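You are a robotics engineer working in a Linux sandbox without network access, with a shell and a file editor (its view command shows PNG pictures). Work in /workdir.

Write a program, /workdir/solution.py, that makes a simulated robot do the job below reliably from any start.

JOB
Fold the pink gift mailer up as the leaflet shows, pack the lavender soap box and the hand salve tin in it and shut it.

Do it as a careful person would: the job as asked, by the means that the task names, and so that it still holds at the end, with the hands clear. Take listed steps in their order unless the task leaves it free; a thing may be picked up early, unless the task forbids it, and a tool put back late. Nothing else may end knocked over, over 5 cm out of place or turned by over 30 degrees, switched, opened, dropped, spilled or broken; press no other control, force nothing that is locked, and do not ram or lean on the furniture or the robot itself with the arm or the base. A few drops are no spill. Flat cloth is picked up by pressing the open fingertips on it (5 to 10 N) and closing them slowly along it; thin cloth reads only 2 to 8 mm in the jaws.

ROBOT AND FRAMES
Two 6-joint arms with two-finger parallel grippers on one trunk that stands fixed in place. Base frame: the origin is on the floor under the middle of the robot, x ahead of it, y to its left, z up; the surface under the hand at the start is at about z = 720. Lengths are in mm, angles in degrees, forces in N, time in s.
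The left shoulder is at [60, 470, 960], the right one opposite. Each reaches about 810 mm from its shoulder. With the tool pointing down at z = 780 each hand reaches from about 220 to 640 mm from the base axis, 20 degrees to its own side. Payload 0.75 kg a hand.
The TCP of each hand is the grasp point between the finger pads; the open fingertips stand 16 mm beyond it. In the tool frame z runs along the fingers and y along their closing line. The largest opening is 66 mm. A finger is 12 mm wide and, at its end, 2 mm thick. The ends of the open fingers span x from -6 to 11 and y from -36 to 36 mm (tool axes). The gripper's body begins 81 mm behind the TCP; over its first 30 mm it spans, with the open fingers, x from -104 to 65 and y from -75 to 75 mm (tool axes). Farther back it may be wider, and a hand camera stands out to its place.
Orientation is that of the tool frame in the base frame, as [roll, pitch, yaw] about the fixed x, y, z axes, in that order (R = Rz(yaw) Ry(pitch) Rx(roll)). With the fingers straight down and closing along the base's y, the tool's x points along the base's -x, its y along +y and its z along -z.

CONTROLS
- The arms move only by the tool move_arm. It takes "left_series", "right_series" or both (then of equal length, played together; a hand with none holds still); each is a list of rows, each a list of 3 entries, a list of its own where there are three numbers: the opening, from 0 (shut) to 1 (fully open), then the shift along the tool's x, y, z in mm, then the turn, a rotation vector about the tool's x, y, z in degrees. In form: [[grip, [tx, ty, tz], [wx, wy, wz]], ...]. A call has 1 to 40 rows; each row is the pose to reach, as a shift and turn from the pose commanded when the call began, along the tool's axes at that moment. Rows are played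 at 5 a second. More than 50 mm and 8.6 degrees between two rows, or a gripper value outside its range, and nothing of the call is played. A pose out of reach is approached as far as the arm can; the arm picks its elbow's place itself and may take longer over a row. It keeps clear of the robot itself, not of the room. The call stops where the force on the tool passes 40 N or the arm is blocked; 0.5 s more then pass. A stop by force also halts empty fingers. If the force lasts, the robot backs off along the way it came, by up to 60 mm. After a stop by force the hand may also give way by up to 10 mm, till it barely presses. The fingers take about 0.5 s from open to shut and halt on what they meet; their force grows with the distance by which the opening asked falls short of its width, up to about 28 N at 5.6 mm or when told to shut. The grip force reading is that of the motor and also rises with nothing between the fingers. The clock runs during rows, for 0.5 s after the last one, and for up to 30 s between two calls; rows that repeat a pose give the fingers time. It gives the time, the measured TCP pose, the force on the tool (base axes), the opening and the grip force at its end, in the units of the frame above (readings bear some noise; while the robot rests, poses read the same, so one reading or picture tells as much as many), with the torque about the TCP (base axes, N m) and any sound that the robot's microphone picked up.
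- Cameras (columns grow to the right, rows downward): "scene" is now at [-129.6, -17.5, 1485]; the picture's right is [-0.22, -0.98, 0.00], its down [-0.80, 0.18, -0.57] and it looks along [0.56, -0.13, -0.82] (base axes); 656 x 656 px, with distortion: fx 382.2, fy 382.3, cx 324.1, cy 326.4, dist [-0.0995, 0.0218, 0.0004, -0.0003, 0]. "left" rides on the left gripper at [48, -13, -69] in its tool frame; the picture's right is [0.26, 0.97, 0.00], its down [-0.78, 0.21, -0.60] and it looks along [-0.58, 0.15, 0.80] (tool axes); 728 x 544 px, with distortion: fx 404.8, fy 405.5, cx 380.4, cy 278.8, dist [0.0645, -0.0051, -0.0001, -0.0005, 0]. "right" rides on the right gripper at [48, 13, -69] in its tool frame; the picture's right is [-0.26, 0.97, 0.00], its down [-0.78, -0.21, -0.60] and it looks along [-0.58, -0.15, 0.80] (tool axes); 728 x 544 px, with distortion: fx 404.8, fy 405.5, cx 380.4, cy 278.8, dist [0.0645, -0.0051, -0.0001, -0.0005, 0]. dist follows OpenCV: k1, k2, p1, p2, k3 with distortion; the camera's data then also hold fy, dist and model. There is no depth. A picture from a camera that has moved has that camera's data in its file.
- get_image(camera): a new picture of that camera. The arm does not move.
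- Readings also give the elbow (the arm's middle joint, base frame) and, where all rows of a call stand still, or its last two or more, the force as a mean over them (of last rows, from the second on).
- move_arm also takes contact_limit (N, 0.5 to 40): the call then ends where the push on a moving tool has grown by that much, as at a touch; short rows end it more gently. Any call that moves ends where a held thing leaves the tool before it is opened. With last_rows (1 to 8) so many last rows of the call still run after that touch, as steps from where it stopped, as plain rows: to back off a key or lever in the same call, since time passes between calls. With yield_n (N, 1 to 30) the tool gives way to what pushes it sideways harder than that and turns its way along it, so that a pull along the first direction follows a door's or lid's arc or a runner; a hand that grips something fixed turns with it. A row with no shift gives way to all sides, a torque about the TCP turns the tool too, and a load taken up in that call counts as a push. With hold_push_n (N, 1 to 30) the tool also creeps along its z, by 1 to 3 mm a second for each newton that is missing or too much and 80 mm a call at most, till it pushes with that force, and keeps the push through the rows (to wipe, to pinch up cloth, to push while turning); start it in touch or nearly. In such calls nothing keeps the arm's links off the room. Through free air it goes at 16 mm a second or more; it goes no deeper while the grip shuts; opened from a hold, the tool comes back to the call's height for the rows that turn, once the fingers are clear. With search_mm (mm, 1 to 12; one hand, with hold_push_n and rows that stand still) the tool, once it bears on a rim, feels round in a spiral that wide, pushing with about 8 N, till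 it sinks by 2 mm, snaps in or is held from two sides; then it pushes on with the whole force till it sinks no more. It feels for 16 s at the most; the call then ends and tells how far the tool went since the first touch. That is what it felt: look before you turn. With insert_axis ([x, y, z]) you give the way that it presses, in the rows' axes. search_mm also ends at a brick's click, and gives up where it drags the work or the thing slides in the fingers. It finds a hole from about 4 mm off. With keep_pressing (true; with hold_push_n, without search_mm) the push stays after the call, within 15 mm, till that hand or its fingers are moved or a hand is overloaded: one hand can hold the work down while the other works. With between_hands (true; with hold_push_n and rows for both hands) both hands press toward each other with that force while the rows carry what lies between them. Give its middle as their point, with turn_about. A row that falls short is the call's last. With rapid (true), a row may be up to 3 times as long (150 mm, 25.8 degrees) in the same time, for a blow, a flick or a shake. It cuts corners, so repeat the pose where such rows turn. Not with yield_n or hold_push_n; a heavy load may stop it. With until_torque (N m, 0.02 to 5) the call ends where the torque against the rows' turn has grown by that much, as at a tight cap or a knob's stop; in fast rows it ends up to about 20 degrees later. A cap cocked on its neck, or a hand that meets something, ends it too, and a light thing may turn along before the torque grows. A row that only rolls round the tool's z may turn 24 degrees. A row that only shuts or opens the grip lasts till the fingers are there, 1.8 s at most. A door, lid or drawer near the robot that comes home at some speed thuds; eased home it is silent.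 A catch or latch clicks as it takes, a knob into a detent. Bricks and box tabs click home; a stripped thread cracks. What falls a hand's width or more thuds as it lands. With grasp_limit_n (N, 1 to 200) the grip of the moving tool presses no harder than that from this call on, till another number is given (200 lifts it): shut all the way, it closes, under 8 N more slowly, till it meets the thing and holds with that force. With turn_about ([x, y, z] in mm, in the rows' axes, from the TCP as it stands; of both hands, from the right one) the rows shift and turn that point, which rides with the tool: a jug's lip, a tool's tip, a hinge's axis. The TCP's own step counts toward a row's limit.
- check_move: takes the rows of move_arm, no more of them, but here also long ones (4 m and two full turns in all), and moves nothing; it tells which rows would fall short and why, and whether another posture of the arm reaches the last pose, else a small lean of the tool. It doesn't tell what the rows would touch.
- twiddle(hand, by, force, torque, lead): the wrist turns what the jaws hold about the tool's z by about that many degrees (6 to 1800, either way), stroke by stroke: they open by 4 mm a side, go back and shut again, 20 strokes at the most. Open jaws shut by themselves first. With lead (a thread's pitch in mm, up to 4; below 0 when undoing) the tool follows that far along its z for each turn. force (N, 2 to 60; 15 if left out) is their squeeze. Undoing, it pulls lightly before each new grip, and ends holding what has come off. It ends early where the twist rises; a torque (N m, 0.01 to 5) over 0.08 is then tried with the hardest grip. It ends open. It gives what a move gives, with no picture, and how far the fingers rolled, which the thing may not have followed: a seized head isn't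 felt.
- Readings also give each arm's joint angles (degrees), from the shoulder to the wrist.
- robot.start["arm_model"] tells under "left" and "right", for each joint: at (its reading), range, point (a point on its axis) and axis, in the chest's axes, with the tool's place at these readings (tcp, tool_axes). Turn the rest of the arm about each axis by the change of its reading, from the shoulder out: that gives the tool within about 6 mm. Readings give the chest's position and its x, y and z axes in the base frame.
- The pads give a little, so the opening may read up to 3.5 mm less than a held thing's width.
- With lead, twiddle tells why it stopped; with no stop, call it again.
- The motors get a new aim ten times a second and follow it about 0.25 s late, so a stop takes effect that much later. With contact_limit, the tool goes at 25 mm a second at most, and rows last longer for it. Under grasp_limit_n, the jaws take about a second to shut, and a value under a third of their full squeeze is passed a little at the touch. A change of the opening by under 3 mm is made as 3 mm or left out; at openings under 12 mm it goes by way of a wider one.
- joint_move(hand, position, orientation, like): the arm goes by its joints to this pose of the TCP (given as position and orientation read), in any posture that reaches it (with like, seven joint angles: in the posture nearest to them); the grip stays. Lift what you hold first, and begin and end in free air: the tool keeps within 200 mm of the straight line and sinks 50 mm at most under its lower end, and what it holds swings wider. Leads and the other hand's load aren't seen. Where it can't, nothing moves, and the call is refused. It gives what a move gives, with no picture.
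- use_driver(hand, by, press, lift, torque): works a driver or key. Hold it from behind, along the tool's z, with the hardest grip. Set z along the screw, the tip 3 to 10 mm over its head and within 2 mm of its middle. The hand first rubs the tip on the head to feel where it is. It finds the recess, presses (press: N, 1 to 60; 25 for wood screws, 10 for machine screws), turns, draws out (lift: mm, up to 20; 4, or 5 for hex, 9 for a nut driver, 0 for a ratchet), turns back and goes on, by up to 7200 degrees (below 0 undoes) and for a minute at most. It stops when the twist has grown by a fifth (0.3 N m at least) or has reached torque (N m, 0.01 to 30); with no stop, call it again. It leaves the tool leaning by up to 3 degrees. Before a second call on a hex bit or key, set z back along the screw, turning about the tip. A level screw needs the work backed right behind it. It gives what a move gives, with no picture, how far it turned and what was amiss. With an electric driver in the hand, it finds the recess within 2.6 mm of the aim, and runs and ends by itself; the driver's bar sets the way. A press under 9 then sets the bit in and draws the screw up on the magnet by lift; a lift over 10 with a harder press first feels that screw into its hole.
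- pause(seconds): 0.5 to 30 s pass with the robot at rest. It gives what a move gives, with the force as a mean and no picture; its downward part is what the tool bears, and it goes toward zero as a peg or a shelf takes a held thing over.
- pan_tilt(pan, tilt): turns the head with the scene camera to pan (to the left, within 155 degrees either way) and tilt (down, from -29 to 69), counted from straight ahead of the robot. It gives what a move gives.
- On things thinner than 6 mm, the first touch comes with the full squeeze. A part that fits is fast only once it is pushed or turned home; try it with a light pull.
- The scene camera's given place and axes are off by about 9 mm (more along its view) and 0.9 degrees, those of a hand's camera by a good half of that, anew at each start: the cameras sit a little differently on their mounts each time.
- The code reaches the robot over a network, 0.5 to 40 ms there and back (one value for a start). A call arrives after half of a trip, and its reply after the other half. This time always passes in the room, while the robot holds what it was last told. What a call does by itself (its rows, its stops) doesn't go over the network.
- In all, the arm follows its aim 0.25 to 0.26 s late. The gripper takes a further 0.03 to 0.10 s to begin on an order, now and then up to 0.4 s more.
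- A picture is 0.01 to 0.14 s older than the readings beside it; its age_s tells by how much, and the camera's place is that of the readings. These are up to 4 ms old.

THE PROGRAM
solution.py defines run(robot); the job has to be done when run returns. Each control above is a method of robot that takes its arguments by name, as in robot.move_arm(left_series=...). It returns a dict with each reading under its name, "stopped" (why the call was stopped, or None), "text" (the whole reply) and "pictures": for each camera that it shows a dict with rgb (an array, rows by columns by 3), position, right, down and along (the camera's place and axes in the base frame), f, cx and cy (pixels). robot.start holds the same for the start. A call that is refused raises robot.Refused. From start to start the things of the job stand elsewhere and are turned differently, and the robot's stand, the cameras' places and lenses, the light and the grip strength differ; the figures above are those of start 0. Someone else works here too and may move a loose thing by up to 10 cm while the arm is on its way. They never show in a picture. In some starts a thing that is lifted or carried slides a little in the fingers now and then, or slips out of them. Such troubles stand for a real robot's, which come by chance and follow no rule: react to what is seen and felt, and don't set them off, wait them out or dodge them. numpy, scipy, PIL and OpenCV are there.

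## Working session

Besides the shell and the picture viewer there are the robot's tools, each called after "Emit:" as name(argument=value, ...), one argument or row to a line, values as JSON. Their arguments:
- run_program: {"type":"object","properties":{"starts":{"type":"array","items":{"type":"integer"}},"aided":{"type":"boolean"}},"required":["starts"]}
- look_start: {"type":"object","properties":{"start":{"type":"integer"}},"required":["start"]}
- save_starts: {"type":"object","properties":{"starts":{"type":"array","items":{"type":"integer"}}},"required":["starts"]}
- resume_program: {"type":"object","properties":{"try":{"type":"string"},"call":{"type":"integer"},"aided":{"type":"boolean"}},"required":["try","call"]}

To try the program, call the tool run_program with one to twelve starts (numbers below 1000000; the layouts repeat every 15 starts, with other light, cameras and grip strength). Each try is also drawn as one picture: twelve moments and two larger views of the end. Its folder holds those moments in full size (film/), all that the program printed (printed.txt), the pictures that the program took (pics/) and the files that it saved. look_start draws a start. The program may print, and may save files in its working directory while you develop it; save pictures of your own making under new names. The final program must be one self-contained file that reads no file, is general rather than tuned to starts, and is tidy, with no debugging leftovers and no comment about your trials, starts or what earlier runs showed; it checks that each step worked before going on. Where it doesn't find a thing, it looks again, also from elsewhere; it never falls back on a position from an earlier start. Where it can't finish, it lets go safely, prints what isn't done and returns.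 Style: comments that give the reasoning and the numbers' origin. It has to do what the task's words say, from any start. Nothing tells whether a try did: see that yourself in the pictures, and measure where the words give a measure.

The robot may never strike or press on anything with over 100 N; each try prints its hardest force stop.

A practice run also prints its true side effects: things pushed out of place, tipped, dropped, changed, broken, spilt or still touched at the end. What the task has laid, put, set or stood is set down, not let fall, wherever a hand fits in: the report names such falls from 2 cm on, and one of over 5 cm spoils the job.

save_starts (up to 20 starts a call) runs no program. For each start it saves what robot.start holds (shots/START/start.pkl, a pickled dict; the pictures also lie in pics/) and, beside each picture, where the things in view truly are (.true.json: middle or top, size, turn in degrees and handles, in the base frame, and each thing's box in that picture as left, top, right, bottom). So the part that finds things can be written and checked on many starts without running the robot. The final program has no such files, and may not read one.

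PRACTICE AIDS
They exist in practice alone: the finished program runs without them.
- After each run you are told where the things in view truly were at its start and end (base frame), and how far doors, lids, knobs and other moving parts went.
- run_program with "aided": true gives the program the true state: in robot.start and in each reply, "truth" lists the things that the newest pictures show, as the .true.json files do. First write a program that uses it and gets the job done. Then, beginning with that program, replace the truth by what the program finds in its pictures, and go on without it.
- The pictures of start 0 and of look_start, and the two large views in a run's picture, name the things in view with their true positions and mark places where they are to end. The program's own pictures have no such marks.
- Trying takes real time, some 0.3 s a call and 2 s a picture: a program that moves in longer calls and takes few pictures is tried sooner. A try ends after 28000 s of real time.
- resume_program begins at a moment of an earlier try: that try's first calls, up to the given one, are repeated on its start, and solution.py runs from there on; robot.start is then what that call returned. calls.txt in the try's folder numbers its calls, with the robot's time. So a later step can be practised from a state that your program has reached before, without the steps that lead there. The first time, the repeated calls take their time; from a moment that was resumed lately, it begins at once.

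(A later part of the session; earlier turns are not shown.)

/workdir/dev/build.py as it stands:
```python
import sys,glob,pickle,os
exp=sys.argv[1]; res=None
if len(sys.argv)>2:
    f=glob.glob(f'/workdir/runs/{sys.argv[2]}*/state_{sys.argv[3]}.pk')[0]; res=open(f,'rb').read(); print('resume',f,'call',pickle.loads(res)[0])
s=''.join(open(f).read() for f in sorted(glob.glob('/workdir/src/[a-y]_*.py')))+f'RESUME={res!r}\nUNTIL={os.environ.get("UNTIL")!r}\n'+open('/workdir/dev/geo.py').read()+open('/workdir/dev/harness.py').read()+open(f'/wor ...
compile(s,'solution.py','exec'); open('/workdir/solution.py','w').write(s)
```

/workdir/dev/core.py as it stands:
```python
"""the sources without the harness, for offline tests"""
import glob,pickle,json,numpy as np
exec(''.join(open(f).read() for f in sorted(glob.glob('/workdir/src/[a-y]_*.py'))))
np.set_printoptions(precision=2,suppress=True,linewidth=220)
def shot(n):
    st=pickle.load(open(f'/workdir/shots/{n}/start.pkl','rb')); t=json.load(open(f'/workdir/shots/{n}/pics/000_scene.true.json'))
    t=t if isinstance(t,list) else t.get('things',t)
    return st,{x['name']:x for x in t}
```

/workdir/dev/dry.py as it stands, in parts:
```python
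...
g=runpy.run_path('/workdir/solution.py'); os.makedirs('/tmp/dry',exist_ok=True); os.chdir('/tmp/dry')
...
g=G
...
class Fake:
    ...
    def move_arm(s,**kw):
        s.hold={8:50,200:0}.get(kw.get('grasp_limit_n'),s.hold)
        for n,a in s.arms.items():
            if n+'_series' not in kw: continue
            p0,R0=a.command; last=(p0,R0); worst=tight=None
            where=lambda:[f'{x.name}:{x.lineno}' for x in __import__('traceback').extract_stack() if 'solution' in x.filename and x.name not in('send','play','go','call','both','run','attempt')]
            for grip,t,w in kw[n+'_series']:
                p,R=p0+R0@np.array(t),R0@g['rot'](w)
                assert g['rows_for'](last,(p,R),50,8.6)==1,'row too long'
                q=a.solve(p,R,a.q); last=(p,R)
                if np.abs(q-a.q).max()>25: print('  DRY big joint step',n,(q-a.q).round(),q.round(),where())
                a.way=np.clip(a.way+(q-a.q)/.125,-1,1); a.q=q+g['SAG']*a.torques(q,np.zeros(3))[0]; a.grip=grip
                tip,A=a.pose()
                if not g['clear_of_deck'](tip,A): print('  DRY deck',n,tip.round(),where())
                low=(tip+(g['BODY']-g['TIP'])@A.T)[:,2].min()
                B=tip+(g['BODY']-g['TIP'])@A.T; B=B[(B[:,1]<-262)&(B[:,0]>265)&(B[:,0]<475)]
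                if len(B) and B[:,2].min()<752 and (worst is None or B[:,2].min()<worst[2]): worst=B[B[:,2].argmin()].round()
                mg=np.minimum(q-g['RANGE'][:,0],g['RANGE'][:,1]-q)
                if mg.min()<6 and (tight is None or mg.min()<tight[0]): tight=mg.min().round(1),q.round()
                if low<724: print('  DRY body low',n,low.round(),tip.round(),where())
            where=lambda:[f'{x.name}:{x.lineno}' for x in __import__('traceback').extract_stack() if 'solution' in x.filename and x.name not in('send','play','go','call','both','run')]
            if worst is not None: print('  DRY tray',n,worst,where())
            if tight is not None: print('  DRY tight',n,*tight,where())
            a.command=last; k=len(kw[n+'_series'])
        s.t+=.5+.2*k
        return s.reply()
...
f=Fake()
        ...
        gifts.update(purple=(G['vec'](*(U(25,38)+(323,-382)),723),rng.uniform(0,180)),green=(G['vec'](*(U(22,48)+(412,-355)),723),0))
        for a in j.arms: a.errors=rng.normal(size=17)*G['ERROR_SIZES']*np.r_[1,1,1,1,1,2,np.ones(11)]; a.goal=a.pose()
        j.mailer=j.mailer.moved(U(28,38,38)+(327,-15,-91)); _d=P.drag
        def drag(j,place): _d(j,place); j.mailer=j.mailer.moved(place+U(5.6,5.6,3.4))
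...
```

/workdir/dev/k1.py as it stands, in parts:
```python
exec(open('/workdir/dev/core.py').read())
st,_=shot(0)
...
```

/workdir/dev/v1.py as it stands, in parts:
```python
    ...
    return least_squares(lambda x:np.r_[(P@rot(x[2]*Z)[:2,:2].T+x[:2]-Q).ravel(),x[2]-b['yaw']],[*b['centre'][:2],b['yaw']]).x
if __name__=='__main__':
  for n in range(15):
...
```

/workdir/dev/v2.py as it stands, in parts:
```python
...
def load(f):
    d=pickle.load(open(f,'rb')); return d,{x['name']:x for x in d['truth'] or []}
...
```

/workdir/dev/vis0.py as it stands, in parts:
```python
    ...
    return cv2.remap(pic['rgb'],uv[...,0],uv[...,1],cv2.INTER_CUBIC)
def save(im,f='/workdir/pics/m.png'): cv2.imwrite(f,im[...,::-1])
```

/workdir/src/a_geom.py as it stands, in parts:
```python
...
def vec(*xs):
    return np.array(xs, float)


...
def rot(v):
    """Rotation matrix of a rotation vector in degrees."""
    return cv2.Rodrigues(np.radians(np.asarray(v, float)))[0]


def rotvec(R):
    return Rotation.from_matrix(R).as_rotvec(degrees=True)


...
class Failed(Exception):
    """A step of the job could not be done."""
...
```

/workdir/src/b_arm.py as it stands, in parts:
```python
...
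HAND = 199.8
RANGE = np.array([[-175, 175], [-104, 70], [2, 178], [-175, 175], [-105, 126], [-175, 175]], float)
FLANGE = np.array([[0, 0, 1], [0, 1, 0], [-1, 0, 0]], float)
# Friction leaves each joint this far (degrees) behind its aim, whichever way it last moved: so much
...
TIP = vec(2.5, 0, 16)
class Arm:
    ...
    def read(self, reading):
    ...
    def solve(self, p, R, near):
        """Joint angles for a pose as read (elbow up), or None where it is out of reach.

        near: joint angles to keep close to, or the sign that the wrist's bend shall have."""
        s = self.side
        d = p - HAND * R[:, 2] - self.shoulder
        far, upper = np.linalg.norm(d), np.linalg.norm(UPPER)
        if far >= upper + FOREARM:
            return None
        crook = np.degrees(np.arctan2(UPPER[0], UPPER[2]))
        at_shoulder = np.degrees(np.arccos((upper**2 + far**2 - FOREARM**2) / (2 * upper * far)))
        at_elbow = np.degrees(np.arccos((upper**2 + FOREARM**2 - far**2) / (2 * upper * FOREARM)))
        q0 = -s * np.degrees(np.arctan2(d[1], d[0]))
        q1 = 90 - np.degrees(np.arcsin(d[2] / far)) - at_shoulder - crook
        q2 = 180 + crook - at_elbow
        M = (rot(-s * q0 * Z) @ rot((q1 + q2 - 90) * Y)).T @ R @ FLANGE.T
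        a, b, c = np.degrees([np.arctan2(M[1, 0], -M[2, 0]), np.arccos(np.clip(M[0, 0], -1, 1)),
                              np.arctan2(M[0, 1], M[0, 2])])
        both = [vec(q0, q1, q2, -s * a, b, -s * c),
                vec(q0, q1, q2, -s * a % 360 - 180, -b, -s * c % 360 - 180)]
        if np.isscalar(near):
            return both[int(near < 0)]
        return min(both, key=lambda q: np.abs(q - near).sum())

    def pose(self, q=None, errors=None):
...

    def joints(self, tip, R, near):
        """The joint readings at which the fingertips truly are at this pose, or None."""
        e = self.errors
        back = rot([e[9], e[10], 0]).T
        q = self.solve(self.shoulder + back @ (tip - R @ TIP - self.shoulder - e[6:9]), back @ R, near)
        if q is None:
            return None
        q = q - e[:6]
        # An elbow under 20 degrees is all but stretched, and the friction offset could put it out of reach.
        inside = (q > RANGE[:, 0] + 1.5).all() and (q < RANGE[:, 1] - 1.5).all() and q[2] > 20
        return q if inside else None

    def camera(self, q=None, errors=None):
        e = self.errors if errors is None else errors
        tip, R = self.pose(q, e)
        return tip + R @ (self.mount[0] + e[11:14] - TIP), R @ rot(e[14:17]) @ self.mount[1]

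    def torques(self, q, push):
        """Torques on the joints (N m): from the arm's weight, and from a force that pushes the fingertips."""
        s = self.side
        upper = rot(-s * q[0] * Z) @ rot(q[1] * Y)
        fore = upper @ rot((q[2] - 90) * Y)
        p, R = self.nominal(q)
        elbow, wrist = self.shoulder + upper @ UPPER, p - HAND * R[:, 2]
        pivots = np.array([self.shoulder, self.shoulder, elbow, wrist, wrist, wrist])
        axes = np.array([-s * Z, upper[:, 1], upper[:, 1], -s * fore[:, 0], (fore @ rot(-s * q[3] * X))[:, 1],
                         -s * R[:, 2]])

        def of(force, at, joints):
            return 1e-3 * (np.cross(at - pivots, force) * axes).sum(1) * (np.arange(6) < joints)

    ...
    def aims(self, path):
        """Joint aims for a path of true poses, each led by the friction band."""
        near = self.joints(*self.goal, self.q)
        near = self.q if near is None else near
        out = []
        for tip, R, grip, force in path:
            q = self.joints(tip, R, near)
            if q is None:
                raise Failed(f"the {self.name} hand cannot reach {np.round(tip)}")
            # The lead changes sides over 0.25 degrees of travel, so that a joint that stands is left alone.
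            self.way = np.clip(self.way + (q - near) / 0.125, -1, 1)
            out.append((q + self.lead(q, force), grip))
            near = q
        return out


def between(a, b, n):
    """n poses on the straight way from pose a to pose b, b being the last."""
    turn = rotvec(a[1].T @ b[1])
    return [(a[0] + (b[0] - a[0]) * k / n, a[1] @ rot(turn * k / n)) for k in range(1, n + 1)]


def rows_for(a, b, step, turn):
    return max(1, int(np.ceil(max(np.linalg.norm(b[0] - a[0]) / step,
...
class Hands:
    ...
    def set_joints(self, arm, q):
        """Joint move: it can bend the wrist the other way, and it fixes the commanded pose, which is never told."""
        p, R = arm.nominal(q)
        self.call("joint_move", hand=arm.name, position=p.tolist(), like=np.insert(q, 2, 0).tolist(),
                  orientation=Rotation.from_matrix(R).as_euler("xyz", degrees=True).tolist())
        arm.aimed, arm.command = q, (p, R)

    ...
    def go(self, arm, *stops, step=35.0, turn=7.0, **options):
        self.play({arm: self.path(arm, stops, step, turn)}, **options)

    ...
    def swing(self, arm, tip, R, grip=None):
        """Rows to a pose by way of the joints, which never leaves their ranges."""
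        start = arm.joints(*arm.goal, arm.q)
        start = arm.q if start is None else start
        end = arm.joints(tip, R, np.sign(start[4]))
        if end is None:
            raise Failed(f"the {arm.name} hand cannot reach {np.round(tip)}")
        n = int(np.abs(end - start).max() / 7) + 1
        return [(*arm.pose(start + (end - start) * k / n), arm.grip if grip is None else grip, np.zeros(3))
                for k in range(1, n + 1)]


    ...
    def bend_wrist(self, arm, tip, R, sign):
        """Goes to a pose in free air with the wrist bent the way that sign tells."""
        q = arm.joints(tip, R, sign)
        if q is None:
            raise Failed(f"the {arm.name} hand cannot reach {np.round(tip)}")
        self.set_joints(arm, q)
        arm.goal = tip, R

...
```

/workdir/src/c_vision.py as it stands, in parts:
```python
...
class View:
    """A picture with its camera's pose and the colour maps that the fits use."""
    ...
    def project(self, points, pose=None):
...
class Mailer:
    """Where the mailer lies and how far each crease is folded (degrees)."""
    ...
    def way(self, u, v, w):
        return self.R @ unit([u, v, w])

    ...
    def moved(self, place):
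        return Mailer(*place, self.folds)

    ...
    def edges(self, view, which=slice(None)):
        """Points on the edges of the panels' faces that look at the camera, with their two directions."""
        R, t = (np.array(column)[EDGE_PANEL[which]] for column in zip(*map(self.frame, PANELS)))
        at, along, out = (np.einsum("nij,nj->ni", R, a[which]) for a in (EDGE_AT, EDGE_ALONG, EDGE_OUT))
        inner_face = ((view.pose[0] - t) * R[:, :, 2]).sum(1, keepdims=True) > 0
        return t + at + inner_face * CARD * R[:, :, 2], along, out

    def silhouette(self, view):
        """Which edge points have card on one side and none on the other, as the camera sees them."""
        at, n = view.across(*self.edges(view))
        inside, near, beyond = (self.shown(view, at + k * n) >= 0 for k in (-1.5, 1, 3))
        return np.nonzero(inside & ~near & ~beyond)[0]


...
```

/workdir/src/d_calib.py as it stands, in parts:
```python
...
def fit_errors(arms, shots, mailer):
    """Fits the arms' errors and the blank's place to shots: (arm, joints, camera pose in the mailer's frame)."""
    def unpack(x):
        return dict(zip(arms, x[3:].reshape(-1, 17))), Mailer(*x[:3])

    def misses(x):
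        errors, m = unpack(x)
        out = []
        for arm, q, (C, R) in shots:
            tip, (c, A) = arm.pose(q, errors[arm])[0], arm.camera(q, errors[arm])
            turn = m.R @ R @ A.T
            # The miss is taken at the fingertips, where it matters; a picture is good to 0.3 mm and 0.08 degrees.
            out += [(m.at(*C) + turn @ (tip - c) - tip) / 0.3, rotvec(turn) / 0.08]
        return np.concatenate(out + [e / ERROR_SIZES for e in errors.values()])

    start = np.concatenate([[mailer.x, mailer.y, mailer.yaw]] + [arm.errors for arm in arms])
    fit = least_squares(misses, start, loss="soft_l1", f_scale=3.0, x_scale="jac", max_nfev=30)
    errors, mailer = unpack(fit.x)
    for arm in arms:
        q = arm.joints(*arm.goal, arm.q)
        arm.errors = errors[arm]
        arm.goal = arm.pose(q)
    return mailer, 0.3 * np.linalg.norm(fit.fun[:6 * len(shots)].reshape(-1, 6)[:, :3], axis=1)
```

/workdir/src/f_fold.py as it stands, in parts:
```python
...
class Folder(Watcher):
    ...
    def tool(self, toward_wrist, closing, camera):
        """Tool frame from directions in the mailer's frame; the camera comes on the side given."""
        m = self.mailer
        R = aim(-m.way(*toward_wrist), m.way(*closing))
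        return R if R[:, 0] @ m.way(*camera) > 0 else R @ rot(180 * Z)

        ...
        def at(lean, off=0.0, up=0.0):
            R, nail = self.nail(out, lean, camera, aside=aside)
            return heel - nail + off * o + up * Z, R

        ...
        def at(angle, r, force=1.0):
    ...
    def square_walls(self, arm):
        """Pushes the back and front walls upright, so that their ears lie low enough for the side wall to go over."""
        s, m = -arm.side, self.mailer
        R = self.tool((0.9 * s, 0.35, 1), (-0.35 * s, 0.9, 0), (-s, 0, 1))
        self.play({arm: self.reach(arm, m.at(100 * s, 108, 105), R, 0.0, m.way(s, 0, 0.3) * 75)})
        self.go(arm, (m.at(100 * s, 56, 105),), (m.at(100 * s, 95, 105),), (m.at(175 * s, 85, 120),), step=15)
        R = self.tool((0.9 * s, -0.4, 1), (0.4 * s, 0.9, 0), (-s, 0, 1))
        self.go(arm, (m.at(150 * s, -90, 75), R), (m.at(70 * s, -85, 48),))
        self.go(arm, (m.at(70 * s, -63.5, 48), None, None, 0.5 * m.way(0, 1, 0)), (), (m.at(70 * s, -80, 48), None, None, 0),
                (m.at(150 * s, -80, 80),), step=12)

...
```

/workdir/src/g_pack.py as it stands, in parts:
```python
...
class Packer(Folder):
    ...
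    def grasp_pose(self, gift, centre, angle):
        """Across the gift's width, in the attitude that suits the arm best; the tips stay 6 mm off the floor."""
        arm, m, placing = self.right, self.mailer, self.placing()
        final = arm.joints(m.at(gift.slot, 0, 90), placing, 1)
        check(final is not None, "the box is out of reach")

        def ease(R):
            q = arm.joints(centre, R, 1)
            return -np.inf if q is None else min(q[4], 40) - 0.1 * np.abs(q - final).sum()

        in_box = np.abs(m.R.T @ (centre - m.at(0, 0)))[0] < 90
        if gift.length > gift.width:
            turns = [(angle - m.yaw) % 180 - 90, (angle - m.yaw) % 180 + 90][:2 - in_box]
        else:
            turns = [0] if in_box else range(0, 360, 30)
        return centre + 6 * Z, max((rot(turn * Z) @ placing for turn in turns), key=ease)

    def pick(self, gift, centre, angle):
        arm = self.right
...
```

```bash
cd /workdir && python3 - <<'E'
p='src/b_arm.py'; s=open(p).read()
s=s.replace('''RANGE = np.array([[-175, 175], [-104, 70], [2, 178], [-175, 175], [-105, 126], [-175, 175]], float)
''','''# The ranges are cut by 1.5 degrees for the friction's lead, and the elbow's short of the stretched arm.
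LOW, HIGH = vec(-173.5, -102.5, 20, -173.5, -103.5, -173.5), vec(173.5, 68.5, 176.5, 173.5, 124.5, 173.5)
''')
s=s.replace('''        return min(both, key=lambda q: np.abs(q - near).sum())
''','''        return min((near + (q - near + 180) % 360 - 180 for q in both), key=lambda q: np.abs(q - near).sum())
''')
old=s[s.index("    def joints(self"):s.index("    def camera(self")]
new='''    def joints(self, tip, R, near):
        """The joint readings at which the fingertips truly are at this pose, or None."""
        e = self.errors
        back = rot([e[9], e[10], 0]).T
        q = self.solve(self.shoulder + back @ (tip - R @ TIP - self.shoulder - e[6:9]), back @ R, near)
        return q - e[:6] if q is not None and (q - e[:6] > LOW).all() and (q - e[:6] < HIGH).all() else None

    def joints_or_lean(self, tip, R, near):
        """As joints; at the edge of its reach the hand may lean by up to 8 degrees to get the fingertips there."""
        q = self.joints(tip, R, near)
        if q is not None:
            return q

        def misses(q):
            p, A = self.pose(q)
            return np.r_[p - tip, rotvec(A @ R.T) / 8]

        for start in self.solve(tip - R @ TIP, R, near), self.q if np.isscalar(near) else near:
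            if start is not None:
                fit = least_squares(misses, np.clip(start, LOW, HIGH), bounds=(LOW, HIGH), max_nfev=30)
                if np.linalg.norm(fit.fun) < 1:
                    return fit.x
        raise Failed(f"the {self.name} hand cannot reach {np.round(tip)}")

    def goal_joints(self):
        with suppress(Failed):
            return self.joints_or_lean(*self.goal, self.q)
        return self.q

'''
s=s.replace(old,new)
s=s.replace('''        near = self.joints(*self.goal, self.q)
        near = self.q if near is None else near
        out = []
        for tip, R, grip, force in path:
            q = self.joints(tip, R, near)
            if q is None:
                raise Failed(f"the {self.name} hand cannot reach {np.round(tip)}")
''','''        near, out = self.goal_joints(), []
        for tip, R, grip, force in path:
            q = self.joints_or_lean(tip, R, near)
''')
s=s.replace('''        start = arm.joints(*arm.goal, arm.q)
        start = arm.q if start is None else start
        end = arm.joints(tip, R, np.sign(start[4]))
        if end is None:
            raise Failed(f"the {arm.name} hand cannot reach {np.round(tip)}")
''','''        start = arm.goal_joints()
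        end = arm.joints_or_lean(tip, R, np.sign(start[4]))
''').replace('''for k in range(1, n + 1)]


    def reach''','''for k in range(1, n + 1)]

    def reach''')
s=s.replace('''        q = arm.joints(tip, R, sign)
        if q is None:
            raise Failed(f"the {arm.name} hand cannot reach {np.round(tip)}")
        self.set_joints(arm, q)
''','''        self.set_joints(arm, arm.joints_or_lean(tip, R, sign))
''')
open(p,'w').write(s)
p='src/d_calib.py'; s=open(p).read()
s=s.replace("q = arm.joints(*arm.goal, arm.q)","q = arm.goal_joints()")
open(p,'w').write(s)
p='src/f_fold.py'; s=open(p).read()
s=s.replace('''        R = self.tool((0.9 * s, -0.4, 1), (0.4 * s, 0.9, 0), (-s, 0, 1))
        self.go(arm, (m.at(150 * s, -90, 75), R), (m.at(70 * s, -85, 48),))
        self.go(arm, (m.at(70 * s, -63.5, 48), None, None, 0.5 * m.way(0, 1, 0)), (), (m.at(70 * s, -80, 48), None, None, 0),''','''        R = self.tool((1.1 * s, -0.18, 1), (0, 1, 0), (-s, 0, 1))
        self.go(arm, (m.at(150 * s, -90, 80), R), (m.at(70 * s, -88, 53),))
        self.go(arm, (m.at(70 * s, -64, 53), None, None, 0.5 * m.way(0, 1, 0)), (), (m.at(70 * s, -82, 53), None, None, 0),''')
open(p,'w').write(s)
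p='src/g_pack.py'; s=open(p).read()
old=s[s.index("        final = arm.joints(m.at(gift.slot"):s.index("        in_box = np.abs(m.R.T @ (centre")]
new='''
        def ease(R):
            """How far the joints stay from their ends, and the wrist from straight, on the way to the box."""
            q, least = 1, 30
            for pose in [(centre - 75 * R[:, 2], R), (centre, R)] + between((centre, R), (m.at(190, -10, 50), placing), 12):
                q = arm.joints(*pose, q)
                if q is None:
                    return -np.inf
                least = min(least, abs(q[4]), *(q - LOW), *(HIGH - q))
            return least - 0.05 * np.linalg.norm(rotvec(R.T @ placing))

'''
s=s.replace(old,new)
open(p,'w').write(s)
p='dev/dry.py'; s=open(p).read()
s=s.replace("mg=np.minimum(q-g['RANGE'][:,0],g['RANGE'][:,1]-q)","mg=np.minimum(q-g['LOW'],g['HIGH']-q)").replace("mg.min()<6 and","mg.min()<1 and").replace("a.goal=a.pose()\n        j.mailer=j.mailer.moved(U","a.goal=a.pose(); f.arms[a.name].errors=a.errors\n        j.mailer=j.mailer.moved(U")
open(p,'w').write(s)
E
grep -n "RANGE" src/*; python3 dev/build.py e40 062 cal >/dev/null; MC=0 N=50 python3 dev/dry.py 2>&1 | cut -c1-250
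```

```text
39 packing the soap the right hand cannot reach [378.  21. 796.] ['pack:1392', 'put:58', 'put_in:1377', 'go:316', 'play:295', 'aims:216'] [381.7  -7.4 -93.3] [  63.5   51.1   58.9  339.4   63.4 -285.1] [ 0.   0.3 -0.5 -2.5 -0.2  0.4]
29 big joint [pack:1392, pick:1359] step right [ -0. 3. -1. -43. 1. 43.] [ 21. 11. 150. -128. 6. 135.]
39 big joint [pack:1392, put_in:1374] step right [ -0. -6. 0. -31. -0. 31.] [ 17. 14. 147. 76. 14. -104.]
1 tight left [raise_back:1059, start_back_ear:1010, hold_flap:927, press:916] 0.2 [ 32. 35. 134. 111. 39. -173.]
1 tight left [raise_back:1059, start_back_ear:1010, hold_flap:927, press:921] 0.2 [ 32. 35. 134. 111. 39. -173.]
1 tight left [raise_back:1059, start_back_ear:1014, leave_flap:930, let_go:342] 0.2 [ 32. 35. 134. 111. 39. -173.]
1 tight right [pack:1392, pick:1359] 0.0 [ 17. 18. 151. 168. 10. -173.]
1 tight right [pack:1392, pick:1362] 0.0 [ 17. 18. 151. 168. 10. -173.]
2 tight right [pack:1392, put_in:1374] -168.1 [ 63. 50. 58. 342. 65. -286.]
1 tight right [raise_back:1059, start_back_ear:1012, nip:988] 0.8 [ 57. 68. 41. -20. 90. 57.]
1 tight right [raise_back:1059, start_back_ear:1012, nip:992] 0.8 [ 57. 68. 41. -20. 90. 57.]
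30 tray right [fold_ears:1158, fold_ear:1147] [ 398. -267. 751.]
50 tray right [roll_side:1265, raise_side:1216] [ 339. -322. 750.]
```

```bash
cd /workdir && python3 dev/build.py e40
```

```text
(no output)
```

Emit:
run_program(
  starts=[0,3],
  aided=true,
)

```text
start 0: the program ran to its end; ended at 398 s after 184 calls; force stops 0; side effects: none; picture: runs/067_start0/film.png
truly, at the start (base frame, mm): pink gift mailer middle [312.0, -7.0, 721.0], turned -114.0 degrees; lavender soap box middle [301.0, -417.0, 733.0], turned -76.0 degrees; pink gift mailer inside top [316.0, -9.0, 723.0], turned -114.0 degrees; hand salve tin middle [393.0, -401.0, 732.0], turned -80.0 degrees; pink gift mailer front wall middle [229.0, 29.0, 721.0], turned to 0.0 degrees (shut 90.0, open 0.0); pink gift mailer right outer wall middle [262.0, -122.0, 721.0], turned to -0.0 degrees (shut 90.0, open 0.0); pink gift mailer back wall middle [395.0, -43.0, 721.0], turned to -0.0 degrees (shut 90.0, open 0.0); pink gift mailer right wall top middle [248.0, -154.0, 721.0], turned to 0.0 degrees (shut 90.0, open 0.0); pink gift mailer right back ear middle [347.0, -149.0, 721.0], turned to 0.0 degrees (shut 90.0, open 0.0); pink gift mailer left outer wall middle [362.0, 107.0, 721.0], turned to -0.0 degrees (shut 90.0, open 0.0); pink gift mailer right inner wall middle [234.0, -185.0, 721.0], turned to 0.0 degrees (shut 90.0, open 0.0); outer shower door middle [168.0, -645.0, 944.0], slid to 0.0 (shut 0.0, open 580.0); pink gift mailer left front ear middle [276.0, 135.0, 721.0], turned to -0.0 degrees (shut 90.0, open 0.0); pink gift mailer left back ear middle [440.0, 64.0, 721.0], turned to 0.0 degrees (shut 90.0, open 0.0); pink gift mailer left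 wall top middle [376.0, 139.0, 721.0], turned to 0.0 degrees (shut 90.0, open 0.0); pink gift mailer lid middle [476.0, -79.0, 721.0], turned to -0.0 degrees (shut 90.0, open 0.0)
truly, at the end (base frame, mm): pink gift mailer middle [405.0, 18.0, 722.0], turned -88.0 degrees; lavender soap box middle [301.0, -417.0, 733.0], turned -76.0 degrees; pink gift mailer inside top [409.0, 18.0, 723.0], turned -88.0 degrees; hand salve tin middle [393.0, -401.0, 732.0], turned -80.0 degrees; pink gift mailer right inner wall middle [411.0, -176.0, 722.0], turned to 0.0 degrees (shut 90.0, open 0.0); pink gift mailer left inner wall middle [399.0, 212.0, 722.0], turned to 0.3 degrees (shut 90.0, open 0.0); pink gift mailer right wall top middle [410.0, -141.0, 722.0], turned to 0.2 degrees (shut 90.0, open 0.0); pink gift mailer left wall top middle [400.0, 178.0, 722.0], turned to 0.2 degrees (shut 90.0, open 0.0); pink gift mailer right outer wall middle [409.0, -107.0, 721.0], turned to 0.0 degrees (shut 90.0, open 0.0); pink gift mailer left outer wall middle [401.0, 143.0, 722.0], turned to -0.0 degrees (shut 90.0, open 0.0); pink gift mailer right front ear middle [369.0, -73.0, 756.0], turned to 89.6 degrees (shut 90.0, open 0.0); pink gift mailer left back ear middle [469.0, 136.0, 751.0], turned to -1.1 degrees (shut 90.0, open 0.0); pink gift mailer left front ear middle [332.0, 132.0, 750.0], turned to -12.2 degrees (shut 90.0, open 0.0); pink gift mailer right back ear middle [450.0, -75.0, 757.0], turned to 79.0 degrees (shut 90.0, open 0.0); pink gift mailer left lid wing middle [493.0, 126.0, 838.0], turned to 0.0 degrees (shut 90.0, open 0.0); pink gift mailer right lid wing middle [499.0, -84.0, 838.0], turned to 0.0 degrees (shut 90.0, open 0.0)
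truly, parts that move: pink gift mailer front wall turns from 90 (shut) to 0 (open) degrees: 0 at the start, 0 to 147.9 on the way, 80.4 at the end; pink gift mailer right outer wall turns from 90 (shut) to 0 (open) degrees: -0 at the start, -0 to 1.4 on the way, 0 at the end; pink gift mailer back wall turns from 90 (shut) to 0 (open) degrees: -0 at the start, -0 to 142.4 on the way, 74.8 at the end; pink gift mailer right wall top turns from 90 (shut) to 0 (open) degrees: 0 at the start, 0 to 0.2 on the way, 0.2 at the end; pink gift mailer right back ear turns from 90 (shut) to 0 (open) degrees: 0 at the start, -50.5 to 157.3 on the way, 79 at the end; pink gift mailer left outer wall turns from 90 (shut) to 0 (open) degrees: -0 at the start, -5.1 to 1.1 on the way, -0 at the end; pink gift mailer right inner wall turns from 90 (shut) to 0 (open) degrees: 0 at the start, 0 to 0 on the way, 0 at the end; outer shower door slides from 0 (shut) to 580 (open) mm: 0 at the start, 0 to 0 on the way, 0 at the end
left h 0.2 slant 0.2 F [-0.2 -0.8 22.4]
   see [409.2  14.7 -88.9] 0.93 {'back': 81} err [ 0.3 -1.3  0.1]
[116] right back ear: B=75 rbe=157 | off [-1.3 -0.3] -0.1 | r miss [2 3 1] F [ 3 -3 2] w 0 f+/right back ear:0
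   see [409.4  14.4 -88.8] 0.94 {'back': 75} err [ 0.5 -1.5  0.1]
[120] right front ear: F=81 rfe=160 rbe=79 | off [-1.6 -0.4] -0.2 | r miss [-3 -5 0] F [-1 2 -1] w 0 f-/right front ear:1
   see [409.   14.1 -88.7] 0.95 {'back': 75, 'right back ear': 80, 'right front ear': 40} err [ 0.  -1.5  0.2]
RETRY 124 the right ears are not folded in [('fold_ears', 1162), ('check', 57)]
[124] failed: rfe=81 | off [-1.5 0. ] -0.2
MARK fail1 call 124 t 285.1
   see [408.9  14.1 -88.7] 0.95 {'back': 75, 'right back ear': 80, 'right front ear': 40} err [-0.  -1.5  0.2]
   press left h 0.9 slant 0.3 F [-1.4 -0.1 20.1]
   see [409.3  13.9 -88.7] 0.94 {'back': 75} err [ 0.3 -1.7  0.1]
[140] right front ear: rfe=162 | off [-1.7 -0.3] -0.2 | r miss [-2 -7 0] F [ 1 1 -1] w 0 f-/right front ear:1
   see [409.2  13.8 -88.7] 0.95 {'back': 75, 'right back ear': 80, 'right front ear': 40} err [ 0.2 -1.8  0.1]
RETRY 144 the right ears are not folded in [('fold_ears', 1162), ('check', 57)]
[144] failed: rfe=85 | off [-1.8 -0.2] -0.1
MARK fail2 call 144 t 322.7
   see [409.2  13.7 -88.7] 0.95 {'back': 75, 'right back ear': 80, 'right front ear': 40} err [ 0.2 -1.9  0.2]
   press left h 0.6 slant 0.4 F [-0.9 -0.7 17.7]
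   see [409.4  13.9 -88.7] 0.93 {'back': 75} err [ 0.4 -1.7  0.1]
[160] right front ear: rfe=160 | off [-1.7 -0.4] -0.1 | r miss [-2 -7 1] F [0 1 0] w 0 f-/right front ear:1
   see [409.2  13.9 -88.7] 0.94 {'back': 75, 'right back ear': 80, 'right front ear': 40} err [ 0.2 -1.7  0.1]
RETRY 164 the right ears are not folded in [('fold_ears', 1162), ('check', 57)]
[164] failed: rfe=88 | off [-1.7 -0.2] -0.1
MARK fail3 call 164 t 360.2
   see [409.1  13.9 -88.7] 0.94 {'back': 75, 'right back ear': 80, 'right front ear': 40} err [ 0.1 -1.7  0.1]
   press left h 0.6 slant 0.2 F [-1.6 -3.4 19.3]
   see [409.4  14.1 -88.8] 0.93 {'back': 75} err [ 0.4 -1.5  0.1]
[180] right front ear: rfe=160 | off [-1.5 -0.4] -0.1 | r miss [-3 -6 -1] F [-0 2 -1] w 0 f-/right front ear:1
   see [408.9  14.2 -88.8] 0.95 {'back': 75, 'right back ear': 80, 'right front ear': 40} err [-0.1 -1.7  0.1]
RETRY 184 the right ears are not folded in [('fold_ears', 1162), ('check', 57)]
[184] failed: rfe=90 | off [-1.7 0.1] -0.1
MARK fail4 call 184 t 397.9
STOP the right ears are not folded in

start 3: the program ran to its end; ended at 401 s after 184 calls; force stops 0; side effects: none; picture: runs/067_start3/film.png
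truly, at the start (base frame, mm): pink gift mailer middle [303.0, -16.0, 721.0], turned -66.0 degrees; lavender soap box middle [325.0, -408.0, 733.0], turned -46.0 degrees; pink gift mailer inside top [307.0, -14.0, 723.0], turned -66.0 degrees; hand salve tin middle [396.0, -349.0, 732.0], turned -50.0 degrees; pink gift mailer back wall middle [386.0, 21.0, 721.0], turned to -0.0 degrees (shut 90.0, open 0.0); pink gift mailer right back ear middle [432.0, -86.0, 721.0], turned to 0.0 degrees (shut 90.0, open 0.0); pink gift mailer right outer wall middle [354.0, -130.0, 721.0], turned to -0.0 degrees (shut 90.0, open 0.0); pink gift mailer left back ear middle [338.0, 126.0, 721.0], turned to 0.0 degrees (shut 90.0, open 0.0); pink gift mailer lid middle [467.0, 57.0, 721.0], turned to -0.0 degrees (shut 90.0, open 0.0); pink gift mailer front wall middle [221.0, -53.0, 721.0], turned to 0.0 degrees (shut 90.0, open 0.0); pink gift mailer left outer wall middle [252.0, 98.0, 721.0], turned to -0.0 degrees (shut 90.0, open 0.0); pink gift mailer right wall top middle [368.0, -162.0, 721.0], turned to 0.0 degrees (shut 90.0, open 0.0); pink gift mailer right lid wing middle [511.0, -39.0, 721.0], turned to 0.0 degrees (shut 90.0, open 0.0); pink gift mailer right front ear middle [269.0, -158.0, 721.0], turned to -0.0 degrees (shut 90.0, open 0.0); pink gift mailer left wall top middle [238.0, 130.0, 721.0], turned to 0.0 degrees (shut 90.0, open 0.0); pink gift mailer left lid wing middle [425.0, 154.0, 721.0], turned to 0.0 degrees (shut 90.0, open 0.0)
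truly, at the end (base frame, mm): pink gift mailer middle [410.0, 13.0, 722.0], turned -90.0 degrees; lavender soap box middle [325.0, -408.0, 733.0], turned -46.0 degrees; pink gift mailer inside top [414.0, 13.0, 723.0], turned -90.0 degrees; hand salve tin middle [396.0, -349.0, 732.0], turned -50.0 degrees; pink gift mailer left inner wall middle [409.0, 207.0, 722.0], turned to 0.2 degrees (shut 90.0, open 0.0); pink gift mailer right inner wall middle [410.0, -181.0, 722.0], turned to -0.0 degrees (shut 90.0, open 0.0); pink gift mailer right wall top middle [410.0, -147.0, 722.0], turned to 0.1 degrees (shut 90.0, open 0.0); pink gift mailer left wall top middle [409.0, 173.0, 722.0], turned to 0.1 degrees (shut 90.0, open 0.0); pink gift mailer right outer wall middle [410.0, -112.0, 721.0], turned to 0.0 degrees (shut 90.0, open 0.0); pink gift mailer left outer wall middle [409.0, 138.0, 722.0], turned to -0.0 degrees (shut 90.0, open 0.0); pink gift mailer left front ear middle [340.0, 128.0, 751.0], turned to -13.4 degrees (shut 90.0, open 0.0); pink gift mailer left back ear middle [478.0, 129.0, 750.0], turned to -4.4 degrees (shut 90.0, open 0.0); pink gift mailer right front ear middle [373.0, -76.0, 755.0], turned to 90.9 degrees (shut 90.0, open 0.0); pink gift mailer right back ear middle [451.0, -81.0, 757.0], turned to 79.6 degrees (shut 90.0, open 0.0); pink gift mailer left lid wing middle [498.0, 119.0, 839.0], turned to 0.0 degrees (shut 90.0, open 0.0); pink gift mailer right lid wing middle [499.0, -92.0, 839.0], turned to 0.0 degrees (shut 90.0, open 0.0)
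truly, parts that move: pink gift mailer back wall turns from 90 (shut) to 0 (open) degrees: -0 at the start, -0 to 143.5 on the way, 76 at the end; pink gift mailer right back ear turns from 90 (shut) to 0 (open) degrees: 0 at the start, -51.8 to 157.8 on the way, 79.6 at the end; pink gift mailer right outer wall turns from 90 (shut) to 0 (open) degrees: -0 at the start, -0 to 0.8 on the way, 0 at the end; pink gift mailer left back ear turns from 90 (shut) to 0 (open) degrees: 0 at the start, -16.2 to 0 on the way, -4.4 at the end; pink gift mailer lid turns from 90 (shut) to 0 (open) degrees: -0 at the start, -0.2 to -0 on the way, -0.2 at the end; pink gift mailer front wall turns from 90 (shut) to 0 (open) degrees: 0 at the start, 0 to 148.9 on the way, 82 at the end; pink gift mailer left outer wall turns from 90 (shut) to 0 (open) degrees: -0 at the start, -3 to 0.7 on the way, -0 at the end; pink gift mailer right wall top turns from 90 (shut) to 0 (open) degrees: 0 at the start, 0 to 0.1 on the way, 0.1 at the end
ress left h 0.8 slant 0.4 F [-1.3 -1.8 17.8]
   see [407.8  14.4 -89.6] 0.92 {'back': 81} err [-0.8 -0.3  0.1]
[116] right back ear: B=76 rbe=158 | off [-0.3 0.7] -0.2 | r miss [ 3 3 -1] F [ 3 -3 2] w 0 f+/right back ear:1
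   see [407.8  14.3 -89.6] 0.95 {'back': 76} err [-0.5 -0.3  0.2]
[120] right front ear: F=82 rfe=162 rbe=80 | off [-0.4 0.7] -0.2 | r miss [-4 -5 -1] F [1 1 0] w 0 f-/right front ear:0
   see [407.5  13.9 -89.5] 0.95 {'back': 76, 'right back ear': 81, 'right front ear': 40} err [-0.8 -0.7  0.3]
RETRY 124 the right ears are not folded in [('fold_ears', 1162), ('check', 57)]
[124] failed: rfe=82 | off [-0.7 0.8] -0.3
MARK fail1 call 124 t 287.4
   see [407.4  14.1 -89.6] 0.96 {'back': 76, 'right back ear': 80, 'right front ear': 40} err [-0.9 -0.5  0.3]
   press left h 1.2 slant 0.3 F [-2.7 -0.5 18.7]
   see [407.9  13.7 -89.6] 0.96 {'back': 76} err [-0.8 -0.6  0.5]
[140] right front ear: rfe=162 | off [-0.6 0.8] -0.5 | r miss [-3 -6 -1] F [-0 1 0] w 0 f-/right front ear:0
   see [407.7  13.6 -89.6] 0.95 {'back': 76, 'right back ear': 80, 'right front ear': 40} err [-0.6 -0.6  0.3]
RETRY 144 the right ears are not folded in [('fold_ears', 1162), ('check', 57)]
[144] failed: rfe=86 | off [-0.6 0.6] -0.3
MARK fail2 call 144 t 325.4
   see [407.7  13.5 -89.5] 0.97 {'back': 76, 'right back ear': 80, 'right front ear': 40} err [-0.6 -0.7  0.4]
   press left h 1.2 slant 0.5 F [-3.3 -0.8 18.1]
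   see [407.9  13.5 -89.7] 0.96 {'back': 76} err [-0.8 -0.5  0.2]
[160] right front ear: rfe=162 | off [-0.3 0.7] -0.3 | r miss [-3 -6 1] F [-1 1 0] w 0 f-/right front ear:0
   see [407.7  13.4 -89.8] 0.95 {'back': 76, 'right back ear': 81, 'right front ear': 40} err [-0.9 -0.6  0.4]
RETRY 164 the right ears are not folded in [('fold_ears', 1162), ('check', 57)]
[164] failed: rfe=89 | off [-0.6 0.9] -0.4
MARK fail3 call 164 t 363.3
   see [407.7  13.4 -89.8] 0.95 {'back': 76, 'right back ear': 80, 'right front ear': 40} err [-0.9 -0.6  0.4]
   press left h 1.3 slant 0.3 F [-1.6 -1.  17.6]
   see [408.5  13.  -89.7] 0.95 {'back': 76} err [-1.  -0.2  0.2]
[180] right front ear: rfe=161 | off [-0.3 1. ] -0.2 | r miss [-2 -6 -0] F [ 2 -0 1] w 0 f-/right front ear:0
   see [408.4  12.9 -89.8] 0.95 {'back': 76, 'right back ear': 81, 'right front ear': 40} err [-0.9 -0.4  0.1]
RETRY 184 the right ears are not folded in [('fold_ears', 1162), ('check', 57)]
[184] failed: rfe=91 | off [-0.4 0.9] -0.1
MARK fail4 call 184 t 401.4
STOP the right ears are not folded in
```

```bash
cd /workdir && sed -n 2,45p runs/067_start0/printed.txt | cut -c1-200; cat > dev/v8.py <<'E'
exec(open('/workdir/dev/core.py').read())
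import sys
def overlay(v,m,k=4):
    P=v.project(m.edges(v)[0]); c=v.project(m.at(0,0,50)).astype(int); x0,y0=c[0]-100,c[1]-80
    im=cv2.resize(v.rgb[y0:y0+140,x0:x0+200],None,fx=k,fy=k,interpolation=cv2.INTER_CUBIC); raw=im.copy()
    up=lambda a:cv2.resize(a[y0:y0+140,x0:x0+200],None,fx=k,fy=k,interpolation=0)
    im[up(v.pink)==0]//=2; hid=up(v.hidden); im[hid>0]=im[hid>0]//2+np.uint8([0,0,70])
    for p in P[m.silhouette(v)]: cv2.circle(im,tuple(np.int32((p-(x0,y0)+.5)*k)),1,(0,255,0),-1)
    return np.hstack([raw,im])[...,::-1]
if __name__=='__main__':
    ims=[]
    for f in sys.argv[1:]:
        d=pickle.load(open(f,'rb')); m=Mailer(*d['mailer']); v=View(d['pic'],d['pose'],3); ims.append(overlay(v,m))
    cv2.imwrite('/workdir/pics/m.png',np.vstack(ims))
E
python3 dev/v8.py runs/067_start0/p124_scene.pkl runs/067_start3/p124_scene.pkl
```

```text
[35] DONE finding the mailer: | off [0. 0.] 0.0
MARK cal call 35 t 48.0
   see [ 316.    -9.8 -114.2] 0.99 {'back': 0, 'right back ear': 0} err [ 0. -0. -0.]
   see [300.1  17.4 -90.3] 0.99 {'back': 0} err [0.5 0.1 0.1]
   press left h 0.0 slant -0.0 F [-2.8 -0.6 22.4]
   see [300.2  17.5 -90.4] 0.99 {'back': 0} err [0.4 0.3 0.1]
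[49] nipped: rbe=1 | off [ 0.3 -0.2] 0.1 | r miss [ 2 -0 -0] F [-0 2 11] w 65 f+/back:-0 f-/right back ear:-1 f-/table:1
[50] tilted: rbe=38 | off [ 0.3 -0.2] 0.1 | r miss [ 1 -1 -1] F [ 4 -3 14] w 61 f+/back:0 f-/right back ear:-1
   see [300.   17.3 -90.3] 0.99 {'back': 0, 'right back ear': 14} err [0.8 0.  0.1]
   see [354.8   9.4 -93.6] 0.99 {'back': 0} err [ 0.2 -0.5 -0.1]
MARK moved call 60 t 122.0
   press left h 0.7 slant 5.7 F [-0.8 -1.3 14.2]
   see [355.    9.1 -93.5] 1.00 {'back': 0} err [ 0.3 -0.5  0. ]
[67] under: rbe=25 | off [-0.5 -0.3] -0.0 | r miss [-5 -3 1] F [ 2 -1 -2] w 33 f-/right back ear:0
[69] pinched: B=5 lid=-6 rbe=50 | off [-0.5 -0.1] 0.5 | r miss [ 1 2 -4] F [-5 7 -2] w 5 f+/right back ear:-3 f-/right back ear:1 | l miss [ 2 0 -0] F [-1 -1 16] w 0 f-/floor:1
   press left h 0.7 slant 0.4 F [-0.8 -3.  19.1]
[74] rolled: B=141 lid=-0 rbe=-50 lbe=-9 | off [ 11.3 -13.1] 7.5 | r miss [ 6 11 2] F [ 3 2 -2] w 2 f+/right back ear:-0 f-/right back ear:-0
[76] pressed: B=142 rbe=-49 lbe=-13 | off [ 11.3 -13.1] 7.5 | r miss [ 7 10 1] F [ 6 0 16] w 2 f+/right back ear:-0 f-/right back ear:-1
   see [342.   -1.9 -85.7] 0.96 {'back': 84} err [ 0.  -0.6  0.1]
[82] DONE the back wall: F=1 B=83 rbe=0 lfe=1 lbe=-1 rO=1 | off [-0.6 0. ] -0.1
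MARK back call 82 t 180.1
   see [341.9  -1.9 -85.7] 0.96 {'back': 84, 'front': 3} err [-0.1 -0.6  0.1]
   see [407.9  15.3 -89.3] 0.94 {'back': 81} err [-0.3 -1.3 -0.1]
   press left h 0.4 slant 0.5 F [ 0.7 -1.7 19.5]
   see [408.3  15.2 -89.3] 0.94 {'back': 81} err [ 0.  -1.4 -0. ]
[96] nipped: B=80 rfe=1 rO=0 | off [-1.4 0.7] 0.5 | r miss [ 1 0 -0] F [-1 -0 12] w 66 f+/floor:-0 f-/front:-1 f-/table:1
[97] tilted: F=36 | off [-1.4 0.7] 0.5 | r miss [ 1 0 -1] F [ 4 -4 17] w 64 f+/floor:-1 f+/front:1 f-/front:-1
[102] 48: F=33 lO=-2 lT=8 | off [-2.4 1.5] 0.3 tilt 6 z 740.0 | r miss [-5 -8 -1] F [-2 -2 -4] w 66 f-/front:-0 | l miss [ 0 2 -0] F [ 0 0 21] w 66
[105] pressed: F=148 rfe=-28 lfe=-28 lO=-0 lT=1 | off [-1.4 1.7] 0.5 | r miss [-1 -2 0] F [ 0 -1 14] w 32 f-/front:-0
   see [409.   14.7 -88.9] 0.94 {'back': 81, 'front': 91} err [ 0.1 -1.3 -0. ]
[109] DONE the front wall: F=88 tuck=-1 rfe=-12 lfe=-12 | off [-1.3 -0. ] 0.0
MARK front call 109 t 257.7
   see [409.1  14.7 -88.9] 0.93 {'back': 81, 'right back ear': -2, 'right front ear': -12} err [ 0.2 -1.2 -0. ]
   press left h 0.2 slant 0.2 F [-0.2 -0.8 22.4]
   see [409.2  14.7 -88.9] 0.93 {'back': 81} err [ 0.3 -1.3  0.1]
[116] right back ear: B=75 rbe=157 | off [-1.3 -0.3] -0.1 | r miss [2 3 1] F [ 3 -3 2] w 0 f+/right back ear:0
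   see [409.4  14.4 -88.8] 0.94 {'back': 75} err [ 0.5 -1.5  0.1]
[120] right front ear: F=81 rfe=160 rbe=79 | off [-1.6 -0.4] -0.2 | r miss [-3 -5 0] F [-1 2 -1] w 0 f-/right front ear:1
   see [409.   14.1 -88.7] 0.95 {'back': 75, 'right back ear': 80, 'right front ear': 40} err [ 0.  -1.5  0.2]
RETRY 124 the right ears are not folded in [('fold_ears', 1162), ('check', 57)]
[124] failed: rfe=81 | off [-1.5 0. ] -0.2
MARK fail1 call 124 t 285.1
   see [408.9  14.1 -88.7] 0.95 {'back': 75, 'right back ear': 80, 'right front ear': 40} err [-0.  -1.5  0.2]
   press left h 0.9 slant 0.3 F [-1.4 -0.1 20.1]
```

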